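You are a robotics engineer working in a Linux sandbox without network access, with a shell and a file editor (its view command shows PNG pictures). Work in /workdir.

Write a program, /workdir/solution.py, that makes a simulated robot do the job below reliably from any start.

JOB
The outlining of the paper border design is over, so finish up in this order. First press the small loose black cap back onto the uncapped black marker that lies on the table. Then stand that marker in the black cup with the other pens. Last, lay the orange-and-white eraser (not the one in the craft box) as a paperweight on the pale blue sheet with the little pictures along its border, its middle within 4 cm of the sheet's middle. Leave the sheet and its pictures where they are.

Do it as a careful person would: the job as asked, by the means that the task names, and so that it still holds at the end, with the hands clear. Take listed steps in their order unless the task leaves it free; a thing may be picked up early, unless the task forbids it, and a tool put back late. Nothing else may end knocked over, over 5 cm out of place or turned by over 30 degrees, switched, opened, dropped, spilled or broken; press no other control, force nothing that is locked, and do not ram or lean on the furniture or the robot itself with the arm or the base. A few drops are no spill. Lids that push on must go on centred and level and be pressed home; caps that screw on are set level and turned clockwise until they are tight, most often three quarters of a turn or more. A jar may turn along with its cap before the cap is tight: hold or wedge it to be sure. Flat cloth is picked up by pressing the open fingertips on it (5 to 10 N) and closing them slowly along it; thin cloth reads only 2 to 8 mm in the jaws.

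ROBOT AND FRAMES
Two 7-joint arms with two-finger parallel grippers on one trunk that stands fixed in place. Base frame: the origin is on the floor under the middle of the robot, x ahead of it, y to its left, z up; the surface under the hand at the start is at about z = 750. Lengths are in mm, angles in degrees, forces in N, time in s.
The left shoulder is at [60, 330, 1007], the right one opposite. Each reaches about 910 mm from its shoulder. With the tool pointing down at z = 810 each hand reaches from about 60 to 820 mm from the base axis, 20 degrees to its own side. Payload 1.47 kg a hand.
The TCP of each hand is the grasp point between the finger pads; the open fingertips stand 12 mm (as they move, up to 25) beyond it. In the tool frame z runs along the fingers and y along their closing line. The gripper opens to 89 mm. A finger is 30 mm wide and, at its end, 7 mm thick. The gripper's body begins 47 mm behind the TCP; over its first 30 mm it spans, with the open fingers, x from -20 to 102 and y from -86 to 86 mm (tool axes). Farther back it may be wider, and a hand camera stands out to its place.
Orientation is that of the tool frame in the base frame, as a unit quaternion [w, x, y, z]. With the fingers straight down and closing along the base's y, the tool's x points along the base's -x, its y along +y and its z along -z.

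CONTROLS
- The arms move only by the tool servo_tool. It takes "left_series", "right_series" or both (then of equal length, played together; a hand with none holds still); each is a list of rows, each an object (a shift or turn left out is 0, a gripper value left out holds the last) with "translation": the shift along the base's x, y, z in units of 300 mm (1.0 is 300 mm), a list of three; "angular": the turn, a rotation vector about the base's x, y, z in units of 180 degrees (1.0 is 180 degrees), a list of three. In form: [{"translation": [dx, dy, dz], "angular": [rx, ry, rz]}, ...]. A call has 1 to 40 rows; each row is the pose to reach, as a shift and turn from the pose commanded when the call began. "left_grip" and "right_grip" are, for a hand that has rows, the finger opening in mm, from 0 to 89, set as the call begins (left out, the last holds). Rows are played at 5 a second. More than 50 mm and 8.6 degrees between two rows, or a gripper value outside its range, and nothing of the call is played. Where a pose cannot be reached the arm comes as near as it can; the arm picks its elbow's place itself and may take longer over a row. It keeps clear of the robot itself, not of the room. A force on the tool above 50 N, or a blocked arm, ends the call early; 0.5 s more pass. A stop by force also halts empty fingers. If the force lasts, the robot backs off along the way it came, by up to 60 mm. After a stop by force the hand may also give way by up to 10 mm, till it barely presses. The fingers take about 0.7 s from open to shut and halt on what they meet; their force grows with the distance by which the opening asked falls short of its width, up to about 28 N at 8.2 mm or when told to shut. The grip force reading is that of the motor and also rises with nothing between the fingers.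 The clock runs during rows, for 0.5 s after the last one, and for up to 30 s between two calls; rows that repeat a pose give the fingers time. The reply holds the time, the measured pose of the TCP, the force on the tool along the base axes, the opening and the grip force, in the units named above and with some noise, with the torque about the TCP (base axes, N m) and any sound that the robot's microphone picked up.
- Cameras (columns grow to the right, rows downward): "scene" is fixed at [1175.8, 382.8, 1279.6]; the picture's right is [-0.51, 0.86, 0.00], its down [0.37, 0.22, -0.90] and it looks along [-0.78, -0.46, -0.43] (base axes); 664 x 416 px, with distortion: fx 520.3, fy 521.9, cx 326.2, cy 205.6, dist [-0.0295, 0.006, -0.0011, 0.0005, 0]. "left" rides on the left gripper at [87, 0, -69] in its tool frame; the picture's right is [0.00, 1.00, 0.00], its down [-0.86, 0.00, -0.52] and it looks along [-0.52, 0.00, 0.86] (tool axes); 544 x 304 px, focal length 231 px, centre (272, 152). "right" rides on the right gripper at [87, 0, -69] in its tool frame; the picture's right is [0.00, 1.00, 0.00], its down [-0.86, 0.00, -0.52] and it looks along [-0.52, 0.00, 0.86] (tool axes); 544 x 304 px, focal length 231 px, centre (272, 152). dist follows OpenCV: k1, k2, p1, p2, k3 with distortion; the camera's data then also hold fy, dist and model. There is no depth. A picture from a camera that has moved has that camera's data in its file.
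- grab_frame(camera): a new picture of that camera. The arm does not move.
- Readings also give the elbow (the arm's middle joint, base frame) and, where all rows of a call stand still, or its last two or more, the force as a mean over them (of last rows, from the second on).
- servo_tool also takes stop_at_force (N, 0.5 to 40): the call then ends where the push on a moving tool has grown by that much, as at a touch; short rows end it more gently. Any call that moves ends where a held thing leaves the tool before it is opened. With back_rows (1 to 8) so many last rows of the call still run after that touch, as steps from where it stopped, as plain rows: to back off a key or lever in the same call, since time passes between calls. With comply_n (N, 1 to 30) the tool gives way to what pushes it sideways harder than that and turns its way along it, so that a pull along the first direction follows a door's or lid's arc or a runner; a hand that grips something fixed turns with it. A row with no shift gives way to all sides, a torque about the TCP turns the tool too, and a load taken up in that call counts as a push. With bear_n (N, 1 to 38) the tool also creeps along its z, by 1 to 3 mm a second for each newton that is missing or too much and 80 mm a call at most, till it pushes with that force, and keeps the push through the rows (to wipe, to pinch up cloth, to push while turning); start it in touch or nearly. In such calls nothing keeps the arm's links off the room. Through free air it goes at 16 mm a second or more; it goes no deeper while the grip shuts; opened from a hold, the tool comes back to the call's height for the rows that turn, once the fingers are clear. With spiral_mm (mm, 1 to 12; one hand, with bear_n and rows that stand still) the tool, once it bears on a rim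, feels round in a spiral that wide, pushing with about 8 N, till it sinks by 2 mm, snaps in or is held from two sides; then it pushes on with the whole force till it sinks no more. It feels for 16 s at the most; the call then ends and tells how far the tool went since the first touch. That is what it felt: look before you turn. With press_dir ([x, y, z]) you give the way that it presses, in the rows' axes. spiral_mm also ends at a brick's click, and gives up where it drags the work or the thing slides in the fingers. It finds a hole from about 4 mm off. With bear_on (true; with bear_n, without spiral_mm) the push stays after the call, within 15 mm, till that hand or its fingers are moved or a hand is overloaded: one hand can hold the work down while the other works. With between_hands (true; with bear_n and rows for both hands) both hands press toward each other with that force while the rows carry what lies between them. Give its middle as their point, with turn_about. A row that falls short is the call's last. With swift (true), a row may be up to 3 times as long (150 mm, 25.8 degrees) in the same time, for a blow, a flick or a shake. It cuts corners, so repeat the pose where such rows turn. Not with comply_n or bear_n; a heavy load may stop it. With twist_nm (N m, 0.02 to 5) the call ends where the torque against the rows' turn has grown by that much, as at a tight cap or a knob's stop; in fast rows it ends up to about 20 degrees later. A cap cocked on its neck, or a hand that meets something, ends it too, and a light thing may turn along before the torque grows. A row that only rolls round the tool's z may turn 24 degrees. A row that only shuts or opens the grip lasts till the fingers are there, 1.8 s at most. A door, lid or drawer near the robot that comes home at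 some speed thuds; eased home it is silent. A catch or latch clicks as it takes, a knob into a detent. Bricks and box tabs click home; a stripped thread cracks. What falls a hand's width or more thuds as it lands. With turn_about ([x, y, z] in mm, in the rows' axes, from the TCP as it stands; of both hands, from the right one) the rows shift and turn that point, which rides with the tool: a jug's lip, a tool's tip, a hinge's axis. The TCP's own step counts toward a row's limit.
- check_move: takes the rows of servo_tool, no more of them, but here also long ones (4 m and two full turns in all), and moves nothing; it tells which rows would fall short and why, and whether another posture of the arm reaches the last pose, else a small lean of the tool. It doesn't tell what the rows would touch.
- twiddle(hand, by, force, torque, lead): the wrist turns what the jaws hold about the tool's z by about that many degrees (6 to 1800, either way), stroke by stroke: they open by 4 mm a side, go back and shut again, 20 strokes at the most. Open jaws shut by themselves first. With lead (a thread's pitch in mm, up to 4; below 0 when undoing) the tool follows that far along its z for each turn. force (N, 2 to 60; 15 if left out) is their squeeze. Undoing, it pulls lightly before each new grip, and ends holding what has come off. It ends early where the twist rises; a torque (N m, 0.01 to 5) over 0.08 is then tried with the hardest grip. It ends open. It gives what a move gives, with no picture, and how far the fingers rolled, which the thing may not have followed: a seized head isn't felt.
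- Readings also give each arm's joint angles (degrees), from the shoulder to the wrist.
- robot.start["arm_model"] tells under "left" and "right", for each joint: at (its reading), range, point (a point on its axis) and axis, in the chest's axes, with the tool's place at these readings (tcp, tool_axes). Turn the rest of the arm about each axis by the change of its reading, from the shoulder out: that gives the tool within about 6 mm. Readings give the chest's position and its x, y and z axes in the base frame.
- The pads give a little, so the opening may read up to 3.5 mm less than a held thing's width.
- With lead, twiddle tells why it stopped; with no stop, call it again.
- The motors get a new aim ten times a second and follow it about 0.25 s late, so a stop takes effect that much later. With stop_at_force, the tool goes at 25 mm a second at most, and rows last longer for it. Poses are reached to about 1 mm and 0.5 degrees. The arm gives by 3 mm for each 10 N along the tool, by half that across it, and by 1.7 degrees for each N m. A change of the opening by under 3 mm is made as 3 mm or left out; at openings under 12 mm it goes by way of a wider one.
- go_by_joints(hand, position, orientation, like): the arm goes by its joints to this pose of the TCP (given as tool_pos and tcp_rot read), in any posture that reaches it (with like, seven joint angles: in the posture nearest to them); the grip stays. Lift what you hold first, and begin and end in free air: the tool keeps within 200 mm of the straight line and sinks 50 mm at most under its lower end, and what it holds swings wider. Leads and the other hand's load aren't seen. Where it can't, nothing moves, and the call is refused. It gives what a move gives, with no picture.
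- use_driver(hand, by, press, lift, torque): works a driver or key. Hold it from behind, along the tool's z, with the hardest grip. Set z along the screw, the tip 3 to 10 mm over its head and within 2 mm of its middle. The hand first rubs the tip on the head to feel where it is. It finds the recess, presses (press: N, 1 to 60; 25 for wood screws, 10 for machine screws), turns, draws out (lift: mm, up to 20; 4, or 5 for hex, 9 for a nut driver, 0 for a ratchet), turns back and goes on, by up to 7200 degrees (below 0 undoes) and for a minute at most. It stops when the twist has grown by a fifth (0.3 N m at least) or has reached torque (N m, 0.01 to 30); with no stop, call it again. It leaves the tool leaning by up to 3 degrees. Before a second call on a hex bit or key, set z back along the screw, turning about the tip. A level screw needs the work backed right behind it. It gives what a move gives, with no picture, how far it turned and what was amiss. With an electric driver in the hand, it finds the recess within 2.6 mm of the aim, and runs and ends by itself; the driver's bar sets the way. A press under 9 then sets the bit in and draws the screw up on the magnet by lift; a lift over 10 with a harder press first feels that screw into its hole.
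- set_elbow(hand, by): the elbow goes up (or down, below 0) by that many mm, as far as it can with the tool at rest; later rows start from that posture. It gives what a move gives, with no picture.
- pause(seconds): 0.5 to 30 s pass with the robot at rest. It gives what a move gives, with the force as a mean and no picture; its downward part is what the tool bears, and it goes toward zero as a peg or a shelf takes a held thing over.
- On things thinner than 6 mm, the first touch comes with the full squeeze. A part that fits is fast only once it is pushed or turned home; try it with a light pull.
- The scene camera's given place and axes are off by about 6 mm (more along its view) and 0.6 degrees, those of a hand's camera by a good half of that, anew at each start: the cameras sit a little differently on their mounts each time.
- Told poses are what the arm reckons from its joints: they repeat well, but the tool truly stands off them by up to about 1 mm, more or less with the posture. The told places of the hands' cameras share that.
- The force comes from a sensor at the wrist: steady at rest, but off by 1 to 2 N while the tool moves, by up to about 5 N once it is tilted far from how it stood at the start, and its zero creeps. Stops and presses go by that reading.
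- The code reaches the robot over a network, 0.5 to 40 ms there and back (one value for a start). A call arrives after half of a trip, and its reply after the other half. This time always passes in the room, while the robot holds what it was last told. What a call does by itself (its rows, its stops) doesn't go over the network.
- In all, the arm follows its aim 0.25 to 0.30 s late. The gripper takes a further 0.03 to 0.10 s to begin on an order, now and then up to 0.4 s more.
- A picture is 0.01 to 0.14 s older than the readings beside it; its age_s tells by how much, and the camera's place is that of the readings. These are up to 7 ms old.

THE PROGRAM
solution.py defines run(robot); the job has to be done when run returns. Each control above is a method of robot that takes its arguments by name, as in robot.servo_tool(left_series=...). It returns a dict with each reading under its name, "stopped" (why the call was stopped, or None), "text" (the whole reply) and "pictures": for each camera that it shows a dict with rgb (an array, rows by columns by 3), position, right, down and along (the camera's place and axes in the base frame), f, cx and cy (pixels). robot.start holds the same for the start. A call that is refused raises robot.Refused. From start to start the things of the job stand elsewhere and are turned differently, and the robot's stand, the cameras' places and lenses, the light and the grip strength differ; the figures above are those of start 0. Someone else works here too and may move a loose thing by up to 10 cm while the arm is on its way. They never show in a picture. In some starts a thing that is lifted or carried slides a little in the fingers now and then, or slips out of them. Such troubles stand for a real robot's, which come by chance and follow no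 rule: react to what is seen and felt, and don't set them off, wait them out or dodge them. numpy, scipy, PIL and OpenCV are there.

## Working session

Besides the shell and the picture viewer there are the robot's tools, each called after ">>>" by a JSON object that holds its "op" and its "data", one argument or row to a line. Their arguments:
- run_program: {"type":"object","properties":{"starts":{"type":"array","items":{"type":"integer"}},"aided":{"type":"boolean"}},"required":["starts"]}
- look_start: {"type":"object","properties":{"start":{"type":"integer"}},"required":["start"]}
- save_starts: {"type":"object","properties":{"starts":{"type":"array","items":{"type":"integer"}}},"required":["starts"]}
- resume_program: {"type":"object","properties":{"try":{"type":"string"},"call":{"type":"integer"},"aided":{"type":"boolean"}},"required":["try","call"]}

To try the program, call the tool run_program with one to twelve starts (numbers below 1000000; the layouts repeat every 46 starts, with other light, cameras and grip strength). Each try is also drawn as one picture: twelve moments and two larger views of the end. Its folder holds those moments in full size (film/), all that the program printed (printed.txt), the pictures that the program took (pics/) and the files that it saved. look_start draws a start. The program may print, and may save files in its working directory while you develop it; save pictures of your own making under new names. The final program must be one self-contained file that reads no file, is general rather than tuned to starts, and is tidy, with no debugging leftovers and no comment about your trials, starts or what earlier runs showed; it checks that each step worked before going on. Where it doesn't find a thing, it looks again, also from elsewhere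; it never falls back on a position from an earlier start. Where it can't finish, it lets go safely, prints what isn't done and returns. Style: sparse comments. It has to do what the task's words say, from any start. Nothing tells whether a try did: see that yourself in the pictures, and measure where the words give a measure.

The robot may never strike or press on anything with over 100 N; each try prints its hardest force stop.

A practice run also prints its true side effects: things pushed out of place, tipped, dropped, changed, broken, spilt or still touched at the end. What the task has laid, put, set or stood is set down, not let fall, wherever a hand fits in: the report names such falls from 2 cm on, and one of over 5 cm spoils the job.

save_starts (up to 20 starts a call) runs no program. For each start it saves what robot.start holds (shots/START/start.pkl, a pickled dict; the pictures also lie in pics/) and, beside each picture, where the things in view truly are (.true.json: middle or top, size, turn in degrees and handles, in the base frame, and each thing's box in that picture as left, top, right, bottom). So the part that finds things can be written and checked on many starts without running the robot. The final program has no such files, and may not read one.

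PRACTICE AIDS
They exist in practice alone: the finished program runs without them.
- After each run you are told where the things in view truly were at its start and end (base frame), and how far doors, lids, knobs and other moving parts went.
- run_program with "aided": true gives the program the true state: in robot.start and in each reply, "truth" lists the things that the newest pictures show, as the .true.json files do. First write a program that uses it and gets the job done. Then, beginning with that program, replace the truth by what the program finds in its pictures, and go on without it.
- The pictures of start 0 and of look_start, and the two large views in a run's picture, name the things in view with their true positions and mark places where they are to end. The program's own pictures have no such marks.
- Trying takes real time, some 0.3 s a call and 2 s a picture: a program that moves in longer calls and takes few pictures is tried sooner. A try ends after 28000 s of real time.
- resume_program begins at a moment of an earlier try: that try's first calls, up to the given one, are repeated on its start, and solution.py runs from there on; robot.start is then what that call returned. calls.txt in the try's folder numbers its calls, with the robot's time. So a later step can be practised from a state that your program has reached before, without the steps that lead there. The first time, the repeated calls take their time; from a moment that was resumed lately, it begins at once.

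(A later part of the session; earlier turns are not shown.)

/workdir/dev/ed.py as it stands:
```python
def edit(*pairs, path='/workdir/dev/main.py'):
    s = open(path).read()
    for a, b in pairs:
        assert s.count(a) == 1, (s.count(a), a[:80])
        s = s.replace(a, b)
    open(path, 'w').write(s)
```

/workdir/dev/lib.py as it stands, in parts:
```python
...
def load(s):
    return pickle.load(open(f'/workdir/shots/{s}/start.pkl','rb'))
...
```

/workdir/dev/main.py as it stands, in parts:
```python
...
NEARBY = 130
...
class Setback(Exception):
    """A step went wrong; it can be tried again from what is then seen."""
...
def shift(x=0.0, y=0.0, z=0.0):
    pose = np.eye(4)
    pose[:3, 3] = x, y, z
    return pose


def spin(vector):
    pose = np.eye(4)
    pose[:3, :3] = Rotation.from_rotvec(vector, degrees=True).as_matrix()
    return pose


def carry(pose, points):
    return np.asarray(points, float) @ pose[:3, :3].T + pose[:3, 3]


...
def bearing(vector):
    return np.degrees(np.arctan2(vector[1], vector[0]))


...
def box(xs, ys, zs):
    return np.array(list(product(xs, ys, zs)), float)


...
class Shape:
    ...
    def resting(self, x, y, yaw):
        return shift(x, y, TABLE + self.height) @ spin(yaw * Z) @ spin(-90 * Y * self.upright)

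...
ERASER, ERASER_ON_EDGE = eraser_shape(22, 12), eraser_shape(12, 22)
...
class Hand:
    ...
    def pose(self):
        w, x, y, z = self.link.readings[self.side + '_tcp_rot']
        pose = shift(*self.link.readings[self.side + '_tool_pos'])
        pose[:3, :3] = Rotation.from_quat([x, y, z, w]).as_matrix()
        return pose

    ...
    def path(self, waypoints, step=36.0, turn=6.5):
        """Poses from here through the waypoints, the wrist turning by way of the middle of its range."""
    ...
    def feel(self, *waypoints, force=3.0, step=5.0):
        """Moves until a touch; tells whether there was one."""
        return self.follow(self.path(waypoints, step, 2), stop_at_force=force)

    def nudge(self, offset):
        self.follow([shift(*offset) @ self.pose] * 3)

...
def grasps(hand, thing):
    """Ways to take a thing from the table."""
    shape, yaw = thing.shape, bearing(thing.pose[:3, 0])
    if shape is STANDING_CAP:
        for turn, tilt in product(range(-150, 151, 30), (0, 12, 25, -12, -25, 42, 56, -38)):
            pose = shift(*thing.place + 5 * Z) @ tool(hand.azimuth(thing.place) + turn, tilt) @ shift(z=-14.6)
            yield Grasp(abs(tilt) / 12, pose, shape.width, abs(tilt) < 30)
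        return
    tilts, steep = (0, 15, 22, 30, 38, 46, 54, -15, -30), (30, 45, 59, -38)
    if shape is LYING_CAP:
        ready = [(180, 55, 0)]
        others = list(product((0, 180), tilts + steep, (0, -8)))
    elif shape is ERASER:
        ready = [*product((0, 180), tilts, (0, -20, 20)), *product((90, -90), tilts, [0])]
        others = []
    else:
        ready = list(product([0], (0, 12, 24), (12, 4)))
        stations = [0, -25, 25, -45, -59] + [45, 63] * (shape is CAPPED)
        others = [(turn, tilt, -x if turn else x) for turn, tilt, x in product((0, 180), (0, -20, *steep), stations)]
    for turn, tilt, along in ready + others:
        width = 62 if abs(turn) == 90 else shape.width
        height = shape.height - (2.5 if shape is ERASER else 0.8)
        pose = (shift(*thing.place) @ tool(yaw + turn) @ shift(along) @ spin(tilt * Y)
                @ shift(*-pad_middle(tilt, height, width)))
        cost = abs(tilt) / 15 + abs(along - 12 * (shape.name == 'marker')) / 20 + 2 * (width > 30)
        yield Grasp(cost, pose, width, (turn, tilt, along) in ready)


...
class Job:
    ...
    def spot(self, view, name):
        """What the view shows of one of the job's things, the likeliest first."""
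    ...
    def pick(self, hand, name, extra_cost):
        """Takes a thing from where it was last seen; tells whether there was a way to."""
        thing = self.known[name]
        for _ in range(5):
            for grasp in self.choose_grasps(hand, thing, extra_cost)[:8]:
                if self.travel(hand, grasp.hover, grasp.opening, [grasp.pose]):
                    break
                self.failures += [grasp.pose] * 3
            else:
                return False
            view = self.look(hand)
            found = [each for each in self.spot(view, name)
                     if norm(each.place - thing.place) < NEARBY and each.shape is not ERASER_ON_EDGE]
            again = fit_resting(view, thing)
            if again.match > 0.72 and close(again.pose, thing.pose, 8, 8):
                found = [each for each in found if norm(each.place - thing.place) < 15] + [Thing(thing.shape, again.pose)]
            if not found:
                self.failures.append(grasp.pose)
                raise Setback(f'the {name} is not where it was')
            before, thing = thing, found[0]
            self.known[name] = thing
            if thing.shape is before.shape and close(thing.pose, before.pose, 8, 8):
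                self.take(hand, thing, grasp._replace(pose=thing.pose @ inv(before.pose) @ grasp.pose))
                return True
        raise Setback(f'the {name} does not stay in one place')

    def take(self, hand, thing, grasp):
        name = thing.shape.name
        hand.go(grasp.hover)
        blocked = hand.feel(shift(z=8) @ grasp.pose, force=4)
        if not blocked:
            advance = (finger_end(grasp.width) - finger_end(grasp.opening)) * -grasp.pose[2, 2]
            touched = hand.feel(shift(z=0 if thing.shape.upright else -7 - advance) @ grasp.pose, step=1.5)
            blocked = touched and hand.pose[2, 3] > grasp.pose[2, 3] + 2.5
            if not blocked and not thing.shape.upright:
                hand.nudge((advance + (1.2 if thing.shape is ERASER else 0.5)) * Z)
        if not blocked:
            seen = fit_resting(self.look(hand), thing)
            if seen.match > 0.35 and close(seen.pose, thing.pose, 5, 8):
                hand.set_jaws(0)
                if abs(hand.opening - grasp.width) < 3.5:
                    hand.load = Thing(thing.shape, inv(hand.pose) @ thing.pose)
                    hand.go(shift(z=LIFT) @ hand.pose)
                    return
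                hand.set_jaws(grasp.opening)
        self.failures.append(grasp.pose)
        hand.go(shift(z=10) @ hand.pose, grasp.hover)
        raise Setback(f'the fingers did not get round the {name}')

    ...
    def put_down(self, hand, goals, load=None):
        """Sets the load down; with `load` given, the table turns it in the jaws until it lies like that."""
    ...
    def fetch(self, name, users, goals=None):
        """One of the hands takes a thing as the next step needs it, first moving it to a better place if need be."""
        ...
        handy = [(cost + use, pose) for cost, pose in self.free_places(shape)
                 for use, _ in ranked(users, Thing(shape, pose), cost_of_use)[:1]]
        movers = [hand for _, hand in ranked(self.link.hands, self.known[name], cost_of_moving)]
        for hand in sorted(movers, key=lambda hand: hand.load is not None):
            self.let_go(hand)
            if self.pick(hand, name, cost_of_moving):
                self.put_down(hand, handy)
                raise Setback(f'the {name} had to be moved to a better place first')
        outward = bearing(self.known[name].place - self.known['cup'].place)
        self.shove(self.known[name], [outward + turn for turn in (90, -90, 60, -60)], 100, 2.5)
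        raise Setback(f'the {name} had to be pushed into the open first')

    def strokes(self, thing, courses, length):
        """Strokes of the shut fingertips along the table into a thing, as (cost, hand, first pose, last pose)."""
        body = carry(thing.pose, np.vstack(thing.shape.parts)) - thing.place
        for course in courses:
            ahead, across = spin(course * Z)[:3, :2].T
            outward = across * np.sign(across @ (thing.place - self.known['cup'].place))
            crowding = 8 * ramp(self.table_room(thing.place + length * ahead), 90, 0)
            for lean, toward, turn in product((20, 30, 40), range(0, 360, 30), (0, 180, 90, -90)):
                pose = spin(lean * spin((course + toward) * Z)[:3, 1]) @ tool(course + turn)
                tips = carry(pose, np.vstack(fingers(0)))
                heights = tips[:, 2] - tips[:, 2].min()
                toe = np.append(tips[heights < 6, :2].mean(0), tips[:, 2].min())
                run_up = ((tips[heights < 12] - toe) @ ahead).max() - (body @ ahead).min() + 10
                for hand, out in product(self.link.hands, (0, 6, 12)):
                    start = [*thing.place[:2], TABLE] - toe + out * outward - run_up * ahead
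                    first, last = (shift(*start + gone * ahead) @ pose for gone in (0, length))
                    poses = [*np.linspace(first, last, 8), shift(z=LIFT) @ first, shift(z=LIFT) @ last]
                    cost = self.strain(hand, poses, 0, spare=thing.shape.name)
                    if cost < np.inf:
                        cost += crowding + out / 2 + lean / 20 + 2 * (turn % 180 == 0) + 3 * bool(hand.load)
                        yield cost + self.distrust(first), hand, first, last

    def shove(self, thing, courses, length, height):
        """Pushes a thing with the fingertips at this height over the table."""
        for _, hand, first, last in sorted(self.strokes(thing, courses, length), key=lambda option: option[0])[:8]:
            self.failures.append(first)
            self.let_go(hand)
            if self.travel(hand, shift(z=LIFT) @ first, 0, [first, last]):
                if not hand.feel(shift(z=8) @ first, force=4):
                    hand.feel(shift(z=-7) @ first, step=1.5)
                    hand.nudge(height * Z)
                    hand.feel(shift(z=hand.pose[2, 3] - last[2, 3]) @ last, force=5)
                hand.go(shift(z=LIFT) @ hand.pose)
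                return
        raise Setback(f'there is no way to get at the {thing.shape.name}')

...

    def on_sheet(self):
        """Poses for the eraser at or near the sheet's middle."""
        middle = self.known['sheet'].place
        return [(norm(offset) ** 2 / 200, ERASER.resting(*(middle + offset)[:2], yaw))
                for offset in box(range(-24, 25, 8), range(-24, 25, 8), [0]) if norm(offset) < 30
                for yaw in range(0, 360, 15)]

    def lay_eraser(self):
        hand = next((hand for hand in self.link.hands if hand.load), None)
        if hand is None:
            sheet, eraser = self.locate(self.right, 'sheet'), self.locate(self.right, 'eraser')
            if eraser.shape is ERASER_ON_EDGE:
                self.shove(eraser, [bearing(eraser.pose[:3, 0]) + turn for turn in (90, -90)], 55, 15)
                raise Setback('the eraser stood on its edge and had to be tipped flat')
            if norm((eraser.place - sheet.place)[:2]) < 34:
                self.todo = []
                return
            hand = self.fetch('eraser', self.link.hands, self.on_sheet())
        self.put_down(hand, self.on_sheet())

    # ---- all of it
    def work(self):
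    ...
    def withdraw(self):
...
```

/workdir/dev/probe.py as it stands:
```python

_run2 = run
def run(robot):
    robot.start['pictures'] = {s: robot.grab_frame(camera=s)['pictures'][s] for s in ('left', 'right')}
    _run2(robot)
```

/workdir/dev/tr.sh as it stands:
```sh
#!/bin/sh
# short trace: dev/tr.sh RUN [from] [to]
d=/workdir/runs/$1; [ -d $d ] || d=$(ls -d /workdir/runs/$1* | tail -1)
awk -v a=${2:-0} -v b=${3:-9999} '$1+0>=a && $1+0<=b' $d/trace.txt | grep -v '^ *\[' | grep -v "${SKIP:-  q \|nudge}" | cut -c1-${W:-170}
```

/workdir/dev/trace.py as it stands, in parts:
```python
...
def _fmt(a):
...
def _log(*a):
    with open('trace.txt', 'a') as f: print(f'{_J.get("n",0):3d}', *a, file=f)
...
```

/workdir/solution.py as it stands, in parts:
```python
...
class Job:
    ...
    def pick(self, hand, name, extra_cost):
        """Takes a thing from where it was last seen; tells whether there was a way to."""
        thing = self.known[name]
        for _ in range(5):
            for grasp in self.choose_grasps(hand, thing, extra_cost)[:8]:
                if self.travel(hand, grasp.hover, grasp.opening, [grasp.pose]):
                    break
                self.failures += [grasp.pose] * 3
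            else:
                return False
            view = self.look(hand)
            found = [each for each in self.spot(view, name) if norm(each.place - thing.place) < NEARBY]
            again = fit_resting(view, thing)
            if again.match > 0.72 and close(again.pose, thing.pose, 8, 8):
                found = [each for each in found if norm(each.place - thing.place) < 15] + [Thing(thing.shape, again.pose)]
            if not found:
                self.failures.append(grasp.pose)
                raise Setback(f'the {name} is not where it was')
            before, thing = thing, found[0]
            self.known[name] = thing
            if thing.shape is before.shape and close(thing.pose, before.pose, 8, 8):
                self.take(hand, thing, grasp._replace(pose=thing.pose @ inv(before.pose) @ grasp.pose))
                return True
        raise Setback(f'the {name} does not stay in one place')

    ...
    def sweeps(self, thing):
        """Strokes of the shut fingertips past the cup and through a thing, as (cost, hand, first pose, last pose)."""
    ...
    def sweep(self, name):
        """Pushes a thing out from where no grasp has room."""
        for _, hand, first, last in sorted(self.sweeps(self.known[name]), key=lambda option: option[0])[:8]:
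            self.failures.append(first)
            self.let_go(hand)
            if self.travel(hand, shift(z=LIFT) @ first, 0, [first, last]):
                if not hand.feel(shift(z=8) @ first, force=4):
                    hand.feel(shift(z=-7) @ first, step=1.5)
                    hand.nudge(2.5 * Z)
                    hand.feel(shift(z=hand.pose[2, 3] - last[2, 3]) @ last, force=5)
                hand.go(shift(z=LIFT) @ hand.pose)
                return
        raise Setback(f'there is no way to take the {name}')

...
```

```bash
cd /workdir && dev/tr.sh 030_start24 120 150; cat /tmp/probe.py
```

```text
120   spot view120 marker = ()
120   spot view120 cap = ()
120 > locate right sheet
122   travel right [[ 737.8 -125.5  978.8] h16 l34] 89 = True
123   spot view123 sheet = (<SHEET [ 787.2 -106.   750. ] y3> <SHEET [ 787.2 -106.   750. ] y3> +1)
123 > locate right eraser
125   travel right [[ 330.8 -168.5  900.7] h30 l10] 89 = True
126   spot view126 eraser = (<ERASER [ 324.9 -174.7  756. ] y-23> <ERASER [ 324.  -175.3  756. ] y-23>)
128   travel right [[ 295.1 -162.3  843.6] h-23 l15] 44 ([[ 308.2 -167.8  780.5] h-23 l15]) = True
129   spot view129 eraser = (<ERASER [ 324.6 -174.9  756. ] y-23>)
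129 > take right <ERASER [ 324.6 -174.9  756. ] y-23> <G c3.1 [[ 308.  -167.8  780.5] h-23 l15] w22>
131   feel right [[ 308.  -167.8  788.5] h-23 l15] = False
132   feel right [[ 308.  -167.8  772. ] h-23 l15] = True
136 > put_down right ((4.2 [[ 763.2 -122.   756. ] h0 l0]) (4.2 [[ 763.2 -122.   756. ] h15 l0]) +1078)
138   stopped: stopped in row 13 (right hand): the held thing left the tool; the commanded pose is now the measured one None
138 !! travel the eraser slipped out of the fingers
138 > locate right sheet
140   travel right [[ 739.5 -114.5  978.8] h17 l34] 89 = True
141   spot view141 sheet = (<SHEET [ 787.7 -105.2  750. ] y3> <SHEET [ 787.7 -105.1  750. ] y3> +1)
141 > locate right eraser
143   travel right [[ 688.1 -111.8  900.7] h19 l10] 89 = True
144   spot view144 eraser = ()
146   travel right [[ 668.7 -105.8  900.7] h89 l10] 89 = True
147   spot view147 eraser = ()
150   travel right [[ 709.8 -138.2 1028.8] h16 l34] 89 = True

def _probe(robot):
    job = Job(robot); job.survey(); L = job.left
    for tilt in (58, 25):
      for _ in range(4):
       try:
        t = job.locate(L, 'marker')
        pose = shift(*t.place) @ tool(bearing(t.pose[:3, 0]) + 180) @ shift(-12) @ spin(tilt * Y) @ shift(*-pad_middle(tilt, 4.7, 11))
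        g = Grasp(0, pose, 11, True)
        if not job.travel(L, g.hover, g.opening, [g.pose]): print('no way'); break
        job.take(L, t, g)
        L.go(shift(z=60) @ L.pose)
        L.load = Thing(BARE, shift(12, 0, 19.9) @ tool(180))
        job.travel(L, shift(400, 200, 900) @ tool(-30))
        robot.grab_frame(camera='scene')
        job.let_go(L)
        robot.grab_frame(camera='scene')
        print(_fmt(job.known['marker']), _fmt(job.locate(L, 'marker')))
        break
       except Setback as e: print(e)
_run = _probe
```

```bash
cd /workdir && cat > /tmp/probe.py <<'EOF'

def _probe(robot):
    job = Job(robot); job.todo = job.todo[-1:]
    _s = Job.shove
    def shove(self, *a):
        robot.grab_frame(camera='scene'); _log('> shove', _fmt(a[0])); _s(self, *a); robot.grab_frame(camera='scene')
    Job.shove = shove
    try: job.work()
    except Stuck as e: print(e)
    job.withdraw(); print(job.todo)
_run = _probe
EOF
cat dev/main.py dev/trace.py /tmp/probe.py dev/probe.py > solution.py && python -c "import solution" && echo ok
```

```text
ok
```

>>> {"op": "resume_program", "data": {
  "try": "030_start24",
  "call": 140
}}

```text
start 24: the program ran to its end; ended at 415 s after 130 calls; force stops 0; side effects: none; picture: runs/031_start24/film.png
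truly, at the start (base frame, mm): permanent marker middle [387.0, 230.0, 756.0], turned 90.0 degrees; pen cup middle [617.0, 85.0, 796.0], turned -59.0 degrees; eraser middle [324.0, -175.0, 756.0], turned -23.0 degrees; border sheet middle [787.0, -105.0, 750.0], its own corners [[904.0, -237.0, 750.0], [885.0, 41.0, 750.0], [670.0, 27.0, 750.0], [689.0, -252.0, 750.0]], 100% lying open; whiteboard marker cap middle [609.0, 101.0, 871.0], turned -121.0 degrees; paint marker cap middle [599.0, 87.0, 864.0], turned -25.0 degrees; felt pen cap middle [629.0, 124.0, 886.0], turned 170.0 degrees; permanent marker cap middle [400.0, 50.0, 767.0], turned 90.0 degrees; felt pen cap middle [647.0, 114.0, 894.0], turned 119.0 degrees; highlighter cap middle [609.0, 71.0, 848.0], turned 90.0 degrees; felt pen cap middle [656.0, 98.0, 888.0], turned 70.0 degrees; gel pen cap middle [656.0, 78.0, 882.0], turned 23.0 degrees; ballpoint pen cap middle [649.0, 62.0, 876.0], turned -22.0 degrees; paint marker middle [599.0, 88.0, 815.0], turned -25.0 degrees; whiteboard marker middle [609.0, 101.0, 818.0], turned -121.0 degrees; felt pen middle [626.0, 116.0, 826.0], turned 170.0 degrees
truly, at the end (base frame, mm): permanent marker middle [624.0, 86.0, 821.0], turned 39.0 degrees; pen cup middle [617.0, 85.0, 796.0], turned -59.0 degrees; eraser middle [561.0, -26.0, 761.0], turned 27.0 degrees; border sheet middle [787.0, -105.0, 750.0], its own corners [[904.0, -237.0, 750.0], [885.0, 41.0, 750.0], [670.0, 27.0, 750.0], [689.0, -252.0, 750.0]], 100% lying open; roller drum middle [525.0, 450.0, 766.0], turned to 0.6 degrees (shut 0.0, open 360.0); rubber roller middle [534.0, 384.0, 762.0], turned 98.0 degrees; camera cut-out middle [634.0, 415.0, 750.0], its own corners [[642.0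, 394.0, 750.0], [651.0, 431.0, 751.0], [629.0, 436.0, 751.0], [620.0, 399.0, 750.0]], 100% lying open; plant cut-out middle [649.0, 365.0, 750.0], its own corners [[670.0, 366.0, 750.0], [666.0, 377.0, 750.0], [633.0, 374.0, 751.0], [641.0, 348.0, 750.0]], 100% lying open; envelope cut-out middle [635.0, 305.0, 750.0], its own corners [[648.0, 277.0, 750.0], [655.0, 329.0, 751.0], [622.0, 334.0, 751.0], [615.0, 281.0, 750.0]], 100% lying open; paper burnisher middle [615.0, 550.0, 753.0], turned 102.0 degrees; felt pen cap middle [629.0, 124.0, 886.0], turned 170.0 degrees; whiteboard marker cap middle [609.0, 101.0, 871.0], turned -121.0 degrees; felt pen cap middle [647.0, 114.0, 894.0], turned 119.0 degrees; lamp cut-out middle [626.0, 225.0, 750.0], its own corners [[636.0, 198.0, 750.0], [638.0, 229.0, 750.0], [608.0, 236.0, 750.0], [621.0, 200.0, 750.0]], 100% lying open; clock cut-out middle [701.0, 427.0, 750.0], its own corners [[711.0, 410.0, 750.0], [719.0, 432.0, 751.0], [691.0, 443.0, 751.0], [684.0, 418.0, 750.0]], 100% lying open; paint marker cap middle [599.0, 87.0, 864.0], turned -25.0 degrees
truly, parts that move: roller drum turns from 0 (shut) to 360 (open) degrees: 0.6 at the start, 0.6 to 0.6 on the way, 0.6 at the end; binder clip jaw turns from 0 (shut) to 35 (open) degrees: -0 at the start, -0 to -0 on the way, -0 at the end; box latch turns from 0 (shut) to 128 (open) degrees: 128 at the start, 128 to 128 on the way, 128 at the end; binder clip jaw turns from 0 (shut) to 35 (open) degrees: -0 at the start, -0 to -0 on the way, -0 at the end; binder clip jaw turns from 0 (shut) to 35 (open) degrees: -0 at the start, -0 to -0 on the way, -0 at the end
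Trying again: the eraser stood on its edge and had to be tipped flat.
Trying again: the eraser stood on its edge and had to be tipped flat.
Trying again: the eraser stood on its edge and had to be tipped flat.
Trying again: the eraser stood on its edge and had to be tipped flat.
Trying again: the eraser stood on its edge and had to be tipped flat.
Trying again: the eraser stood on its edge and had to be tipped flat.
Trying again: the eraser stood on its edge and had to be tipped flat.
too many setbacks
['lay the eraser on the sheet']
cpu 50 calls 128
```

```bash
cd /workdir && SKIP='  q \|check:' dev/tr.sh 031_start24 0 60; ls runs/031_start24/pics | head -40
```

```text
  0   spot view marker = (<CAPPED [ 453.9 -341.3  755.8] y-86> <CAPPED [ 455.5 -368.8  755.8] y93>)
  0   spot view cap = ()
  0   spot view cap = ()
  0   spot view cup = ()
  0   spot view cup = (<CUP [620.3  86.1 795. ] y0> <CUP [620.4  86.  795. ] y0> +1)
  0   spot view eraser = (<ERASER_ON_EDGE [ 626.1 -138.3  761. ] y33>)
  0   spot view sheet = (<SHEET [ 787.6 -105.1  750. ] y3> <SHEET [ 787.6 -105.1  750. ] y3>)
  0 > locate right sheet
  2   travel right [[ 740.3 -113.8  978.6] h17 l34] 89 = True
  3   spot view3 sheet = (<SHEET [ 787.5 -105.3  750. ] y3> <SHEET [786.5 -90.8 750. ] y3> +1)
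  3 > locate right eraser
  5   travel right [[ 640.2 -127.6  905.4] h19 l10] 89 = True
  6   spot view6 eraser = (<ERASER_ON_EDGE [ 626.4 -139.4  761. ] y33>)
  7 > shove <ERASER_ON_EDGE [ 626.4 -139.4  761. ] y33>
  9   travel right [[ 631.8 -159.6  843.3] h33 l20] 0 ([[ 631.8 -159.6  778.3] h33 l20] [[ 602.2 -113.3  778.3] h33 l20]) = True
 10   feel right [[ 631.8 -159.6  786.3] h33 l20] = False
 11   feel right [[ 631.8 -159.6  771.3] h33 l20] = True
 12   nudge right [ -4.4   2.5 -14.1] F [-0.2  0.1 -0.3] 
 13   feel right [[ 602.2 -113.3  792.9] h33 l20] = False
 15 > locate right sheet
 17   travel right [[ 740.2 -114.   978.6] h17 l34] 89 = True
 18   spot view18 sheet = (<SHEET [ 787.2 -105.4  750. ] y3> <SHEET [ 787.2 -105.5  750. ] y3> +1)
 18 > locate right eraser
 20   travel right [[ 640.5 -128.7  905.4] h19 l10] 89 = True
 21   spot view21 eraser = (<ERASER_ON_EDGE [ 602.9 -101.8  761. ] y32>)
 22 > shove <ERASER_ON_EDGE [ 602.9 -101.8  761. ] y32>
 24   travel right [[ 623.2 -121.9  843.3] h32 l20] 0 ([[ 623.2 -121.9  778.3] h32 l20] [[593.7 -75.5 778.3] h32 l20]) = True
 25   feel right [[ 623.2 -121.9  786.3] h32 l20] = False
 26   feel right [[ 623.2 -121.9  771.3] h32 l20] = True
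 27   nudge right [  4.5  -2.5 -14.1] F [ 0.  -0.  -0.5] 
 28   feel right [[593.7 -75.5 792.6] h32 l20] = False
 30 > locate right sheet
 33   travel right [[ 739.8 -114.1  978.6] h17 l34] 89 = True
 34   spot view34 sheet = (<SHEET [ 786.9 -105.1  750. ] y3> <SHEET [786.  -90.8 750. ] y3>)
 34 > locate right eraser
 36   travel right [[616.2 -90.1 905.4] h23 l10] 89 = True
 37   spot view37 eraser = (<ERASER_ON_EDGE [580.3 -64.8 761. ] y30> <ERASER_ON_EDGE [580.3 -64.8 761. ] y30>)
 38 > shove <ERASER_ON_EDGE [580.3 -64.8 761. ] y30>
 40   travel right [[599.7 -85.6 843.3] h30 l20] 0 ([[599.7 -85.6 778.3] h30 l20] [[572.  -38.1 778.3] h30 l20]) = True
 41   feel right [[599.7 -85.6 786.3] h30 l20] = False
 42   feel right [[599.7 -85.6 771.3] h30 l20] = True
 43   nudge right [  4.4  -2.6 -14.1] F [ 0.   0.  -0.6] 
 44   feel right [[572.  -38.1 793.4] h30 l20] = False
 46 > park left
 49   travel left [[ 430.  400. 1030.] h11 l0] = True
 49 > park right
 51   travel right [[ 430. -400. 1030.] h-11 l0] = True
 51 > locate right sheet
 53   travel right [[ 739.5 -113.8  978.7] h17 l34] 89 = True
 54   spot view54 sheet = (<SHEET [ 787.7 -105.5  750. ] y3> <SHEET [ 787.7 -105.6  750. ] y3>)
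 54 > locate right eraser
 56   travel right [[592.6 -52.1 905.5] h27 l10] 89 = True
 57   spot view57 eraser = (<ERASER_ON_EDGE [559.2 -26.4 761. ] y28> <ERASER_ON_EDGE [559.2 -26.4 761. ] y28>)
 58 > shove <ERASER_ON_EDGE [559.2 -26.4 761. ] y28>
 58 > park right array(69, 4)
 60   travel right [[ 430. -400. 1030.] h-11 l0] = True
169_left.json
169_left.png
170_right.json
170_right.png
173_right.json
173_right.png
177_right.json
177_right.png
178_scene.json
178_scene.png
187_scene.json
187_scene.png
190_right.json
190_right.png
193_right.json
193_right.png
194_scene.json
194_scene.png
203_scene.json
203_scene.png
207_right.json
207_right.png
210_right.json
210_right.png
211_scene.json
211_scene.png
220_scene.json
220_scene.png
229_right.json
229_right.png
232_right.json
232_right.png
233_scene.json
233_scene.png
244_scene.json
244_scene.png
250_right.json
250_right.png
253_right.json
253_right.png
```

View /workdir/runs/031_start24/film.png

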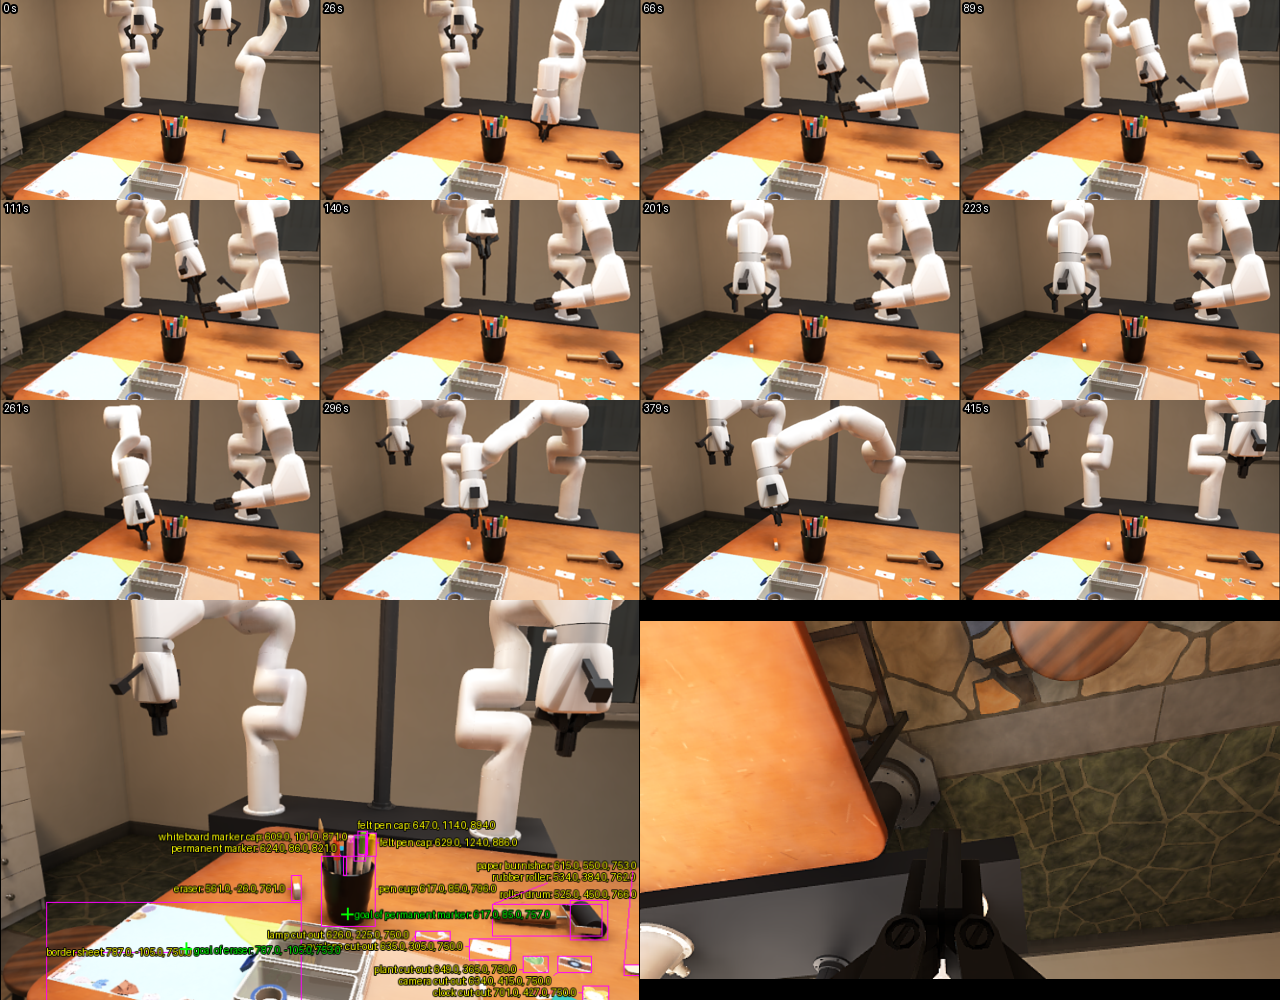

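```bash
cd /workdir && cat dev/ed.py && python3 - <<'EOF'
import sys; sys.path.insert(0,'dev')
from ed import edit
edit(
('''    def shove(self, thing, courses, length, height):
        """Pushes a thing with the fingertips at this height over the table."""''',
 '''    def shove(self, thing, courses, length, height, rise=0):
        """Pushes a thing with the fingertips from this height over the table; a rising stroke tips it over."""'''),
("hand.feel(shift(z=hand.pose[2, 3] - last[2, 3]) @ last, force=5)","hand.feel(shift(z=hand.pose[2, 3] - last[2, 3] + rise) @ last, force=5)"),
("for turn in (90, -90)], 55, 15)","for turn in (90, -90)], 36, 5, rise=24)"),
)
EOF
cat dev/main.py dev/trace.py /tmp/probe.py dev/probe.py > solution.py && python -c "import solution" && echo ok
```

```text
def edit(*pairs, path='/workdir/dev/main.py'):
    s = open(path).read()
    for a, b in pairs:
        assert s.count(a) == 1, (s.count(a), a[:80])
        s = s.replace(a, b)
    open(path, 'w').write(s)
ok
```

>>> {"op": "resume_program", "data": {
  "try": "030_start24",
  "call": 140
}}

```text
start 24: the program crashed; ended at 198 s after 8 calls; force stops 0; side effects: none; picture: runs/032_start24/film.png
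truly, at the start (base frame, mm): permanent marker middle [387.0, 230.0, 756.0], turned 90.0 degrees; pen cup middle [617.0, 85.0, 796.0], turned -59.0 degrees; eraser middle [324.0, -175.0, 756.0], turned -23.0 degrees; border sheet middle [787.0, -105.0, 750.0], its own corners [[904.0, -237.0, 750.0], [885.0, 41.0, 750.0], [670.0, 27.0, 750.0], [689.0, -252.0, 750.0]], 100% lying open; whiteboard marker cap middle [609.0, 101.0, 871.0], turned -121.0 degrees; paint marker cap middle [599.0, 87.0, 864.0], turned -25.0 degrees; felt pen cap middle [629.0, 124.0, 886.0], turned 170.0 degrees; permanent marker cap middle [400.0, 50.0, 767.0], turned 90.0 degrees; felt pen cap middle [647.0, 114.0, 894.0], turned 119.0 degrees; highlighter cap middle [609.0, 71.0, 848.0], turned 90.0 degrees; felt pen cap middle [656.0, 98.0, 888.0], turned 70.0 degrees; gel pen cap middle [656.0, 78.0, 882.0], turned 23.0 degrees; ballpoint pen cap middle [649.0, 62.0, 876.0], turned -22.0 degrees; paint marker middle [599.0, 88.0, 815.0], turned -25.0 degrees; whiteboard marker middle [609.0, 101.0, 818.0], turned -121.0 degrees; felt pen middle [626.0, 116.0, 826.0], turned 170.0 degrees
truly, at the end (base frame, mm): permanent marker middle [624.0, 86.0, 821.0], turned 39.0 degrees; pen cup middle [617.0, 85.0, 796.0], turned -59.0 degrees; eraser middle [626.0, -139.0, 761.0], turned 33.0 degrees; border sheet middle [787.0, -105.0, 750.0], its own corners [[904.0, -237.0, 750.0], [885.0, 41.0, 750.0], [670.0, 27.0, 750.0], [689.0, -252.0, 750.0]], 100% lying open; ballpoint pen cap middle [649.0, 62.0, 876.0], turned -22.0 degrees; pencil middle [633.0, 55.0, 840.0], turned -70.0 degrees; backpack cut-out middle [722.0, -237.0, 751.0], its own corners [[753.0, -248.0, 750.0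], [734.0, -221.0, 751.0], [699.0, -225.0, 751.0], [694.0, -252.0, 751.0]], 100% lying open; gel pen cap middle [657.0, 78.0, 882.0], turned 23.0 degrees; highlighter cap middle [609.0, 71.0, 848.0], turned 90.0 degrees; permanent marker cap middle [624.0, 86.0, 877.0], turned 91.0 degrees; ballpoint pen middle [643.0, 66.0, 821.0], turned -22.0 degrees; paint marker cap middle [599.0, 87.0, 864.0], turned -25.0 degrees; gel pen middle [648.0, 79.0, 824.0], turned 23.0 degrees; felt pen cap middle [656.0, 98.0, 888.0], turned 70.0 degrees; highlighter middle [609.0, 71.0, 807.0], turned 90.0 degrees; whiteboard marker cap middle [609.0, 101.0, 871.0], turned -121.0 degrees
truly, parts that move: box latch turns from 0 (shut) to 128 (open) degrees: 128 at the start, 128 to 128 on the way, 128 at the end
cpu 6 calls 6
Traceback (most recent call last):
  File "solution.py", line 1574, in run
    _run2(robot)
    ~~~~~^^^^^^^
  File "solution.py", line 1555, in run
    try: _run(_Robot(robot))
         ~~~~^^^^^^^^^^^^^^^
  File "solution.py", line 1566, in _probe
    try: job.work()
         ~~~~~~~~^^
  File "solution.py", line 1451, in work
    self.lay_eraser()
    ~~~~~~~~~~~~~~~^^
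  File "solution.py", line 1431, in lay_eraser
    self.shove(eraser, [bearing(eraser.pose[:3, 0]) + turn for turn in (90, -90)], 36, 5, rise=24)
    ~~~~~~~~~~^^^^^^^^^^^^^^^^^^^^^^^^^^^^^^^^^^^^^^^^^^^^^^^^^^^^^^^^^^^^^^^^^^^^^^^^^^^^^^^^^^^^
TypeError: _probe.<locals>.shove() got an unexpected keyword argument 'rise'
```

```bash
cd /workdir && sed -i 's/def shove(self, \*a):/def shove(self, *a, **k):/; s/_s(self, \*a);/_s(self, *a, **k);/' /tmp/probe.py && cat dev/main.py dev/trace.py /tmp/probe.py dev/probe.py > solution.py && python -c "import solution" && echo ok
```

```text
ok
```

>>> {"op": "resume_program", "data": {
  "try": "030_start24",
  "call": 140
}}

```text
start 24: the program ran to its end; ended at 410 s after 154 calls; force stops 0; side effects: none; picture: runs/033_start24/film.png
truly, at the start (base frame, mm): permanent marker middle [387.0, 230.0, 756.0], turned 90.0 degrees; pen cup middle [617.0, 85.0, 796.0], turned -59.0 degrees; eraser middle [324.0, -175.0, 756.0], turned -23.0 degrees; border sheet middle [787.0, -105.0, 750.0], its own corners [[904.0, -237.0, 750.0], [885.0, 41.0, 750.0], [670.0, 27.0, 750.0], [689.0, -252.0, 750.0]], 100% lying open; whiteboard marker cap middle [609.0, 101.0, 871.0], turned -121.0 degrees; paint marker cap middle [599.0, 87.0, 864.0], turned -25.0 degrees; felt pen cap middle [629.0, 124.0, 886.0], turned 170.0 degrees; permanent marker cap middle [400.0, 50.0, 767.0], turned 90.0 degrees; felt pen cap middle [647.0, 114.0, 894.0], turned 119.0 degrees; highlighter cap middle [609.0, 71.0, 848.0], turned 90.0 degrees; felt pen cap middle [656.0, 98.0, 888.0], turned 70.0 degrees; gel pen cap middle [656.0, 78.0, 882.0], turned 23.0 degrees; ballpoint pen cap middle [649.0, 62.0, 876.0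], turned -22.0 degrees; paint marker middle [599.0, 88.0, 815.0], turned -25.0 degrees; whiteboard marker middle [609.0, 101.0, 818.0], turned -121.0 degrees; felt pen middle [626.0, 116.0, 826.0], turned 170.0 degrees
truly, at the end (base frame, mm): permanent marker middle [624.0, 86.0, 821.0], turned 39.0 degrees; pen cup middle [617.0, 85.0, 796.0], turned -59.0 degrees; eraser middle [787.0, -105.0, 756.0], turned 15.0 degrees; border sheet middle [787.0, -105.0, 750.0], its own corners [[904.0, -237.0, 750.0], [885.0, 42.0, 750.0], [669.0, 27.0, 750.0], [689.0, -252.0, 750.0]], 100% lying open; roller drum middle [525.0, 450.0, 766.0], turned to 0.6 degrees (shut 0.0, open 360.0); rubber roller middle [534.0, 384.0, 762.0], turned 98.0 degrees; camera cut-out middle [634.0, 415.0, 750.0], its own corners [[642.0, 394.0, 750.0], [651.0, 431.0, 751.0], [629.0, 436.0, 751.0], [620.0, 399.0, 750.0]], 100% lying open; plant cut-out middle [649.0, 365.0, 750.0], its own corners [[670.0, 366.0, 750.0], [666.0, 377.0, 750.0], [633.0, 374.0, 751.0], [641.0, 348.0, 750.0]], 100% lying open; envelope cut-out middle [635.0, 305.0, 750.0], its own corners [[648.0, 277.0, 750.0], [655.0, 329.0, 751.0], [622.0, 334.0, 751.0], [615.0, 281.0, 750.0]], 100% lying open; paper burnisher middle [615.0, 550.0, 753.0], turned 102.0 degrees; felt pen cap middle [629.0, 124.0, 886.0], turned 170.0 degrees; whiteboard marker cap middle [609.0, 101.0, 871.0], turned -121.0 degrees; felt pen cap middle [647.0, 114.0, 894.0], turned 119.0 degrees; lamp cut-out middle [626.0, 225.0, 750.0], its own corners [[636.0, 198.0, 750.0], [638.0, 229.0, 750.0], [608.0, 236.0, 750.0], [621.0, 200.0, 750.0]], 100% lying open; clock cut-out middle [701.0, 427.0, 750.0], its own corners [[711.0, 410.0,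 750.0], [719.0, 432.0, 751.0], [691.0, 443.0, 751.0], [684.0, 418.0, 750.0]], 100% lying open; paint marker cap middle [599.0, 87.0, 864.0], turned -25.0 degrees
truly, parts that move: box latch turns from 0 (shut) to 128 (open) degrees: 128 at the start, 128 to 128 on the way, 128 at the end; binder clip jaw turns from 0 (shut) to 35 (open) degrees: -0 at the start, -0 to -0 on the way, -0 at the end; roller drum turns from 0 (shut) to 360 (open) degrees: 0.6 at the start, 0.6 to 0.6 on the way, 0.6 at the end; binder clip jaw turns from 0 (shut) to 35 (open) degrees: -0 at the start, -0 to -0 on the way, -0 at the end; binder clip jaw turns from 0 (shut) to 35 (open) degrees: -0 at the start, -0 to -0 on the way, -0 at the end
Trying again: the eraser stood on its edge and had to be tipped flat.
Trying again: the eraser stood on its edge and had to be tipped flat.
Trying again: the eraser stood on its edge and had to be tipped flat.
Trying again: the eraser stood on its edge and had to be tipped flat.
Trying again: the eraser stood on its edge and had to be tipped flat.
Trying again: the eraser stood on its edge and had to be tipped flat.
Trying again: the eraser slipped out of the fingers.
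[]
cpu 55 calls 152
```

```bash
cd /workdir && SKIP='  q \|check:\|sheet' dev/tr.sh 033_start24 0 160 | grep -v 'locate\|travel right .*89 = '
```

```text
  0   spot view marker = (<CAPPED [ 454.  -339.4  755.8] y-86> <CAPPED [ 455.8 -368.8  755.8] y93>)
  0   spot view cap = ()
  0   spot view cap = ()
  0   spot view cup = ()
  0   spot view cup = (<CUP [620.7  86.1 795. ] y0> <CUP [620.8  86.1 795. ] y0>)
  0   spot view eraser = (<ERASER_ON_EDGE [ 626.1 -138.4  761. ] y33>)
  6   spot view6 eraser = (<ERASER_ON_EDGE [ 626.3 -139.5  761. ] y33>)
  7 > shove <ERASER_ON_EDGE [ 626.3 -139.5  761. ] y33>
  9   travel right [[ 631.8 -159.6  843.3] h33 l20] 0 ([[ 631.8 -159.6  778.3] h33 l20] [[ 612.3 -129.4  778.3] h33 l20]) = True
 10   feel right [[ 631.8 -159.6  786.3] h33 l20] = False
 11   feel right [[ 631.8 -159.6  771.3] h33 l20] = True
 12   nudge right [-1.5  0.9 -4.7] F [-0.3  0.1 -0.2] 
 13   feel right [[ 612.3 -129.4  806.8] h33 l20] = False
 21   spot view21 eraser = (<ERASER_ON_EDGE [ 623.8 -135.   761. ] y31>)
 22 > shove <ERASER_ON_EDGE [ 623.8 -135.   761. ] y31>
 24   travel right [[ 643.6 -155.4  843.3] h31 l20] 0 ([[ 643.6 -155.4  778.3] h31 l20] [[ 624.9 -124.7  778.3] h31 l20]) = True
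 25   feel right [[ 643.6 -155.4  786.3] h31 l20] = False
 26   feel right [[ 643.6 -155.4  771.3] h31 l20] = True
 27   nudge right [ 1.5 -0.8 -4.7] F [ 0.1  0.  -0.5] 
 28   feel right [[ 624.9 -124.7  807.4] h31 l20] = False
 37   spot view37 eraser = (<ERASER_ON_EDGE [ 618.3 -126.6  761. ] y31>)
 38 > shove <ERASER_ON_EDGE [ 618.3 -126.6  761. ] y31>
 40   travel right [[ 623.1 -146.9  843.3] h31 l20] 0 ([[ 623.1 -146.9  778.3] h31 l20] [[ 604.6 -116.   778.3] h31 l20]) = True
 41   feel right [[ 623.1 -146.9  786.3] h31 l20] = False
 42   feel right [[ 623.1 -146.9  771.3] h31 l20] = True
 43   nudge right [-1.5  0.9 -4.7] F [-0.2  0.2 -0.4] 
 44   feel right [[ 604.6 -116.   807.4] h31 l20] = False
 46 > park left
 49   travel left [[ 430.  400. 1030.] h11 l0] = True
 49 > park right
 51   travel right [[ 430. -400. 1030.] h-11 l0] = True
 58   spot view58 eraser = (<ERASER_ON_EDGE [ 615.2 -121.7  761. ] y29>)
 59 > shove <ERASER_ON_EDGE [ 615.2 -121.7  761. ] y29>
 61   travel right [[ 634.  -143.   843.3] h29 l20] 0 ([[ 634.  -143.   778.3] h29 l20] [[ 616.7 -111.4  778.3] h29 l20]) = True
 62   feel right [[ 634.  -143.   786.3] h29 l20] = False
 63   feel right [[ 634.  -143.   771.3] h29 l20] = True
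 64   nudge right [ 1.5 -0.9 -4.7] F [ 0.  -0.  -0.6] 
 65   feel right [[ 616.7 -111.4  807.4] h29 l20] = False
 74   spot view74 eraser = (<ERASER_ON_EDGE [ 610.2 -112.3  761. ] y26>)
 75 > shove <ERASER_ON_EDGE [ 610.2 -112.3  761. ] y26>
 77   travel right [[ 613.2 -133.   843.3] h26 l20] 0 ([[ 613.2 -133.   778.3] h26 l20] [[ 597.5 -100.6  778.3] h26 l20]) = True
 78   feel right [[ 613.2 -133.   786.3] h26 l20] = False
 79   feel right [[ 613.2 -133.   771.3] h26 l20] = True
 80   nudge right [-1.5  0.9 -4.7] F [-0.4  0.2 -0.6] 
 81   feel right [[ 597.5 -100.6  807.4] h26 l20] = False
 83 > park left
 85   travel left [[ 430.  400. 1030.] h11 l0] = True
 85 > park right
 87   travel right [[ 430. -400. 1030.] h-11 l0] = True
 94   spot view94 eraser = (<ERASER_ON_EDGE [ 605.5 -102.5  761. ] y24>)
 95 > shove <ERASER_ON_EDGE [ 605.5 -102.5  761. ] y24>
 97   travel right [[ 619.3 -118.2  843.3] h24 l20] 0 ([[ 619.3 -118.2  778.3] h24 l20] [[604.7 -85.3 778.3] h24 l20]) = True
 98   feel right [[ 619.3 -118.2  786.3] h24 l20] = False
 99   feel right [[ 619.3 -118.2  771.3] h24 l20] = True
100   nudge right [ 1.5  0.8 -4.7] F [-0.1  0.2 -0.6] 
101   feel right [[604.7 -85.3 807.4] h24 l20] = False
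109   spot view109 eraser = (<ERASER [598.4 -85.7 756. ] y24>)
111   travel right [[587.2 -90.6 843.6] h24 l15] 44 ([[600.2 -84.9 780.5] h24 l15]) = True
112   spot view112 eraser = ()
112 > take right <ERASER [598.  -85.8 756. ] y24> <G c2.2 [[599.8 -85.  780.5] h24 l15] w22>
114   feel right [[599.8 -85.  788.5] h24 l15] = False
115   feel right [[599.8 -85.  772. ] h24 l15] = True
116   nudge right [ 0.7 -0.  -2.6] F [-0.1  0.2 -0.5] 
119   stopped: stopped in row 4 (right hand): the held thing left the tool; the commanded pose is now the measured one None
119 !! take the eraser slipped out of the fingers
125   spot view125 eraser = (<ERASER [599.  -84.2 756. ] y24> <ERASER [599.  -84.2 756. ] y24>)
127   travel right [[587.7 -89.1 843.6] h24 l15] 44 ([[600.8 -83.4 780.5] h24 l15]) = True
128   spot view128 eraser = ()
128 > take right <ERASER [599.5 -84.4 756. ] y24> <G c2.2 [[601.3 -83.7 780.5] h24 l15] w22>
130   feel right [[601.3 -83.7 788.5] h24 l15] = False
131   feel right [[601.3 -83.7 772. ] h24 l15] = True
132   nudge right [ 0.7 -0.  -2.6] F [-0.   0.1 -0.6] 
135 > put_down right ((4.2 [[ 763.7 -121.3  756. ] h0 l0]) (4.2 [[ 763.7 -121.3  756. ] h15 l0]) +1078)
137   travel right [[ 789.7 -105.1  845.1] h15 l15] = True
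138   feel right [[ 789.7 -105.1  790.1] h15 l15] = False
139   feel right [[ 789.7 -105.1  772.1] h15 l15] = True
140   nudge right [ 0.3 -0.  -1. ] F [-0.1  0.2 -0.4] 
148   spot view148 eraser = (<ERASER [ 786.8 -105.3  756. ] y15>)
148 > park left
150   travel left [[ 430.  400. 1030.] h11 l0] = True
150 > park right
152   travel right [[ 430. -400. 1030.] h-11 l0] = True
```

```bash
cd /workdir && cp dev/main.py dev/main_shove.py && python3 - <<'EOF'
import sys; sys.path.insert(0,'dev')
from ed import edit
edit(
('''    def strokes(self, thing, courses, length):
        """Strokes of the shut fingertips along the table into a thing, as (cost, hand, first pose, last pose)."""
        body = carry(thing.pose, np.vstack(thing.shape.parts)) - thing.place
        for course in courses:
            ahead, across = spin(course * Z)[:3, :2].T
            outward = across * np.sign(across @ (thing.place - self.known['cup'].place))
''','''    def sweeps(self, thing, length=100):
        """Strokes of the shut fingertips that push a thing past the cup, as (cost, hand, first pose, last pose)."""
        body = carry(thing.pose, np.vstack(thing.shape.parts)) - thing.place
        from_cup = thing.place - self.known['cup'].place
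        for course in bearing(from_cup) + np.array([90, -90, 60, -60]):
            ahead, across = spin(course * Z)[:3, :2].T
            outward = across * np.sign(across @ from_cup)
'''),
('''    def shove(self, thing, courses, length, height, rise=0):
        """Pushes a thing with the fingertips from this height over the table; a rising stroke tips it over."""
        for _, hand, first, last in sorted(self.strokes(thing, courses, length), key=lambda option: option[0])[:8]:''',
 '''    def sweep(self, thing):
        for _, hand, first, last in sorted(self.sweeps(thing), key=lambda option: option[0])[:8]:'''),
("hand.nudge(height * Z)\n                    hand.feel(shift(z=hand.pose[2, 3] - last[2, 3] + rise) @ last, force=5)",
 "hand.nudge(2.5 * Z)\n                    hand.feel(shift(z=hand.pose[2, 3] - last[2, 3]) @ last, force=5)"),
('''        outward = bearing(self.known[name].place - self.known['cup'].place)
        self.shove(self.known[name], [outward + turn for turn in (90, -90, 60, -60)], 100, 2.5)
''','''        self.sweep(self.known[name])
'''),
('''    elif shape is ERASER:
        ready = [*product((0, 180), tilts, (0, -20, 20)), *product((90, -90), tilts, [0])]
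        others = []
''','''    elif shape.name == 'eraser':
        by_ends, by_sides = list(product((90, -90), tilts, [0])), list(product((0, 180), tilts, (0, -20, 20)))
        ready, others = (by_sides + by_ends, []) if shape is ERASER else (by_ends, by_sides)
'''),
("height = shape.height - (2.5 if shape is ERASER else 0.8)","height = shape.height - (2.5 if shape.name == 'eraser' else 0.8)"),
("(1.2 if thing.shape is ERASER else 0.5)","(1.2 if name == 'eraser' else 0.5)"),
('''            found = [each for each in self.spot(view, name)
                     if norm(each.place - thing.place) < NEARBY and each.shape is not ERASER_ON_EDGE]
''','''            found = [each for each in self.spot(view, name) if norm(each.place - thing.place) < NEARBY
                     and (each.shape is thing.shape or each.shape is not ERASER_ON_EDGE)]
'''),
('''    def on_sheet(self):
        """Poses for the eraser at or near the sheet's middle."""
        middle = self.known['sheet'].place
        return [(norm(offset) ** 2 / 200, ERASER.resting(*(middle + offset)[:2], yaw))
                for offset in box(range(-24, 25, 8), range(-24, 25, 8), [0]) if norm(offset) < 30
                for yaw in range(0, 360, 15)]
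''','''    def on_sheet(self, shape):
        """Poses for the eraser near the sheet's middle; one taken on its edge is rolled until it settles flat."""
        middle, rolls = self.known['sheet'].place, [0] if shape is ERASER else [60, -60]
        return [(norm(offset) ** 2 / 200, shape.resting(*(middle + offset)[:2], yaw) @ spin(roll * X))
                for offset in box(range(-24, 25, 8), range(-24, 25, 8), [0]) if norm(offset) < 30
                for yaw, roll in product(range(0, 360, 15), rolls)]
'''),
('''            if eraser.shape is ERASER_ON_EDGE:
                self.shove(eraser, [bearing(eraser.pose[:3, 0]) + turn for turn in (90, -90)], 36, 5, rise=24)
                raise Setback('the eraser stood on its edge and had to be tipped flat')
            if norm((eraser.place - sheet.place)[:2]) < 34:
                self.todo = []
                return
            hand = self.fetch('eraser', self.link.hands, self.on_sheet())
        self.put_down(hand, self.on_sheet())
''','''            if eraser.shape is ERASER and norm((eraser.place - sheet.place)[:2]) < 34:
                self.todo = []
                return
            hand = self.fetch('eraser', self.link.hands, self.on_sheet(eraser.shape))
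        self.put_down(hand, self.on_sheet(hand.load.shape))
'''),
)
EOF
cat > /tmp/probe.py <<'EOF'

def _probe(robot):
    job = Job(robot); job.todo = job.todo[-1:]
    _s = Hand.set_jaws
    def sj(self, o):
        robot.grab_frame(camera=self.side); _s(self, o); robot.grab_frame(camera=self.side)
    Hand.set_jaws = sj
    try: job.work()
    except Stuck as e: print(e)
    job.withdraw(); print(job.todo)
_run = _probe
EOF
cat dev/main.py dev/trace.py /tmp/probe.py dev/probe.py > solution.py && python -c "import solution" && echo ok
```

```text
ok
```

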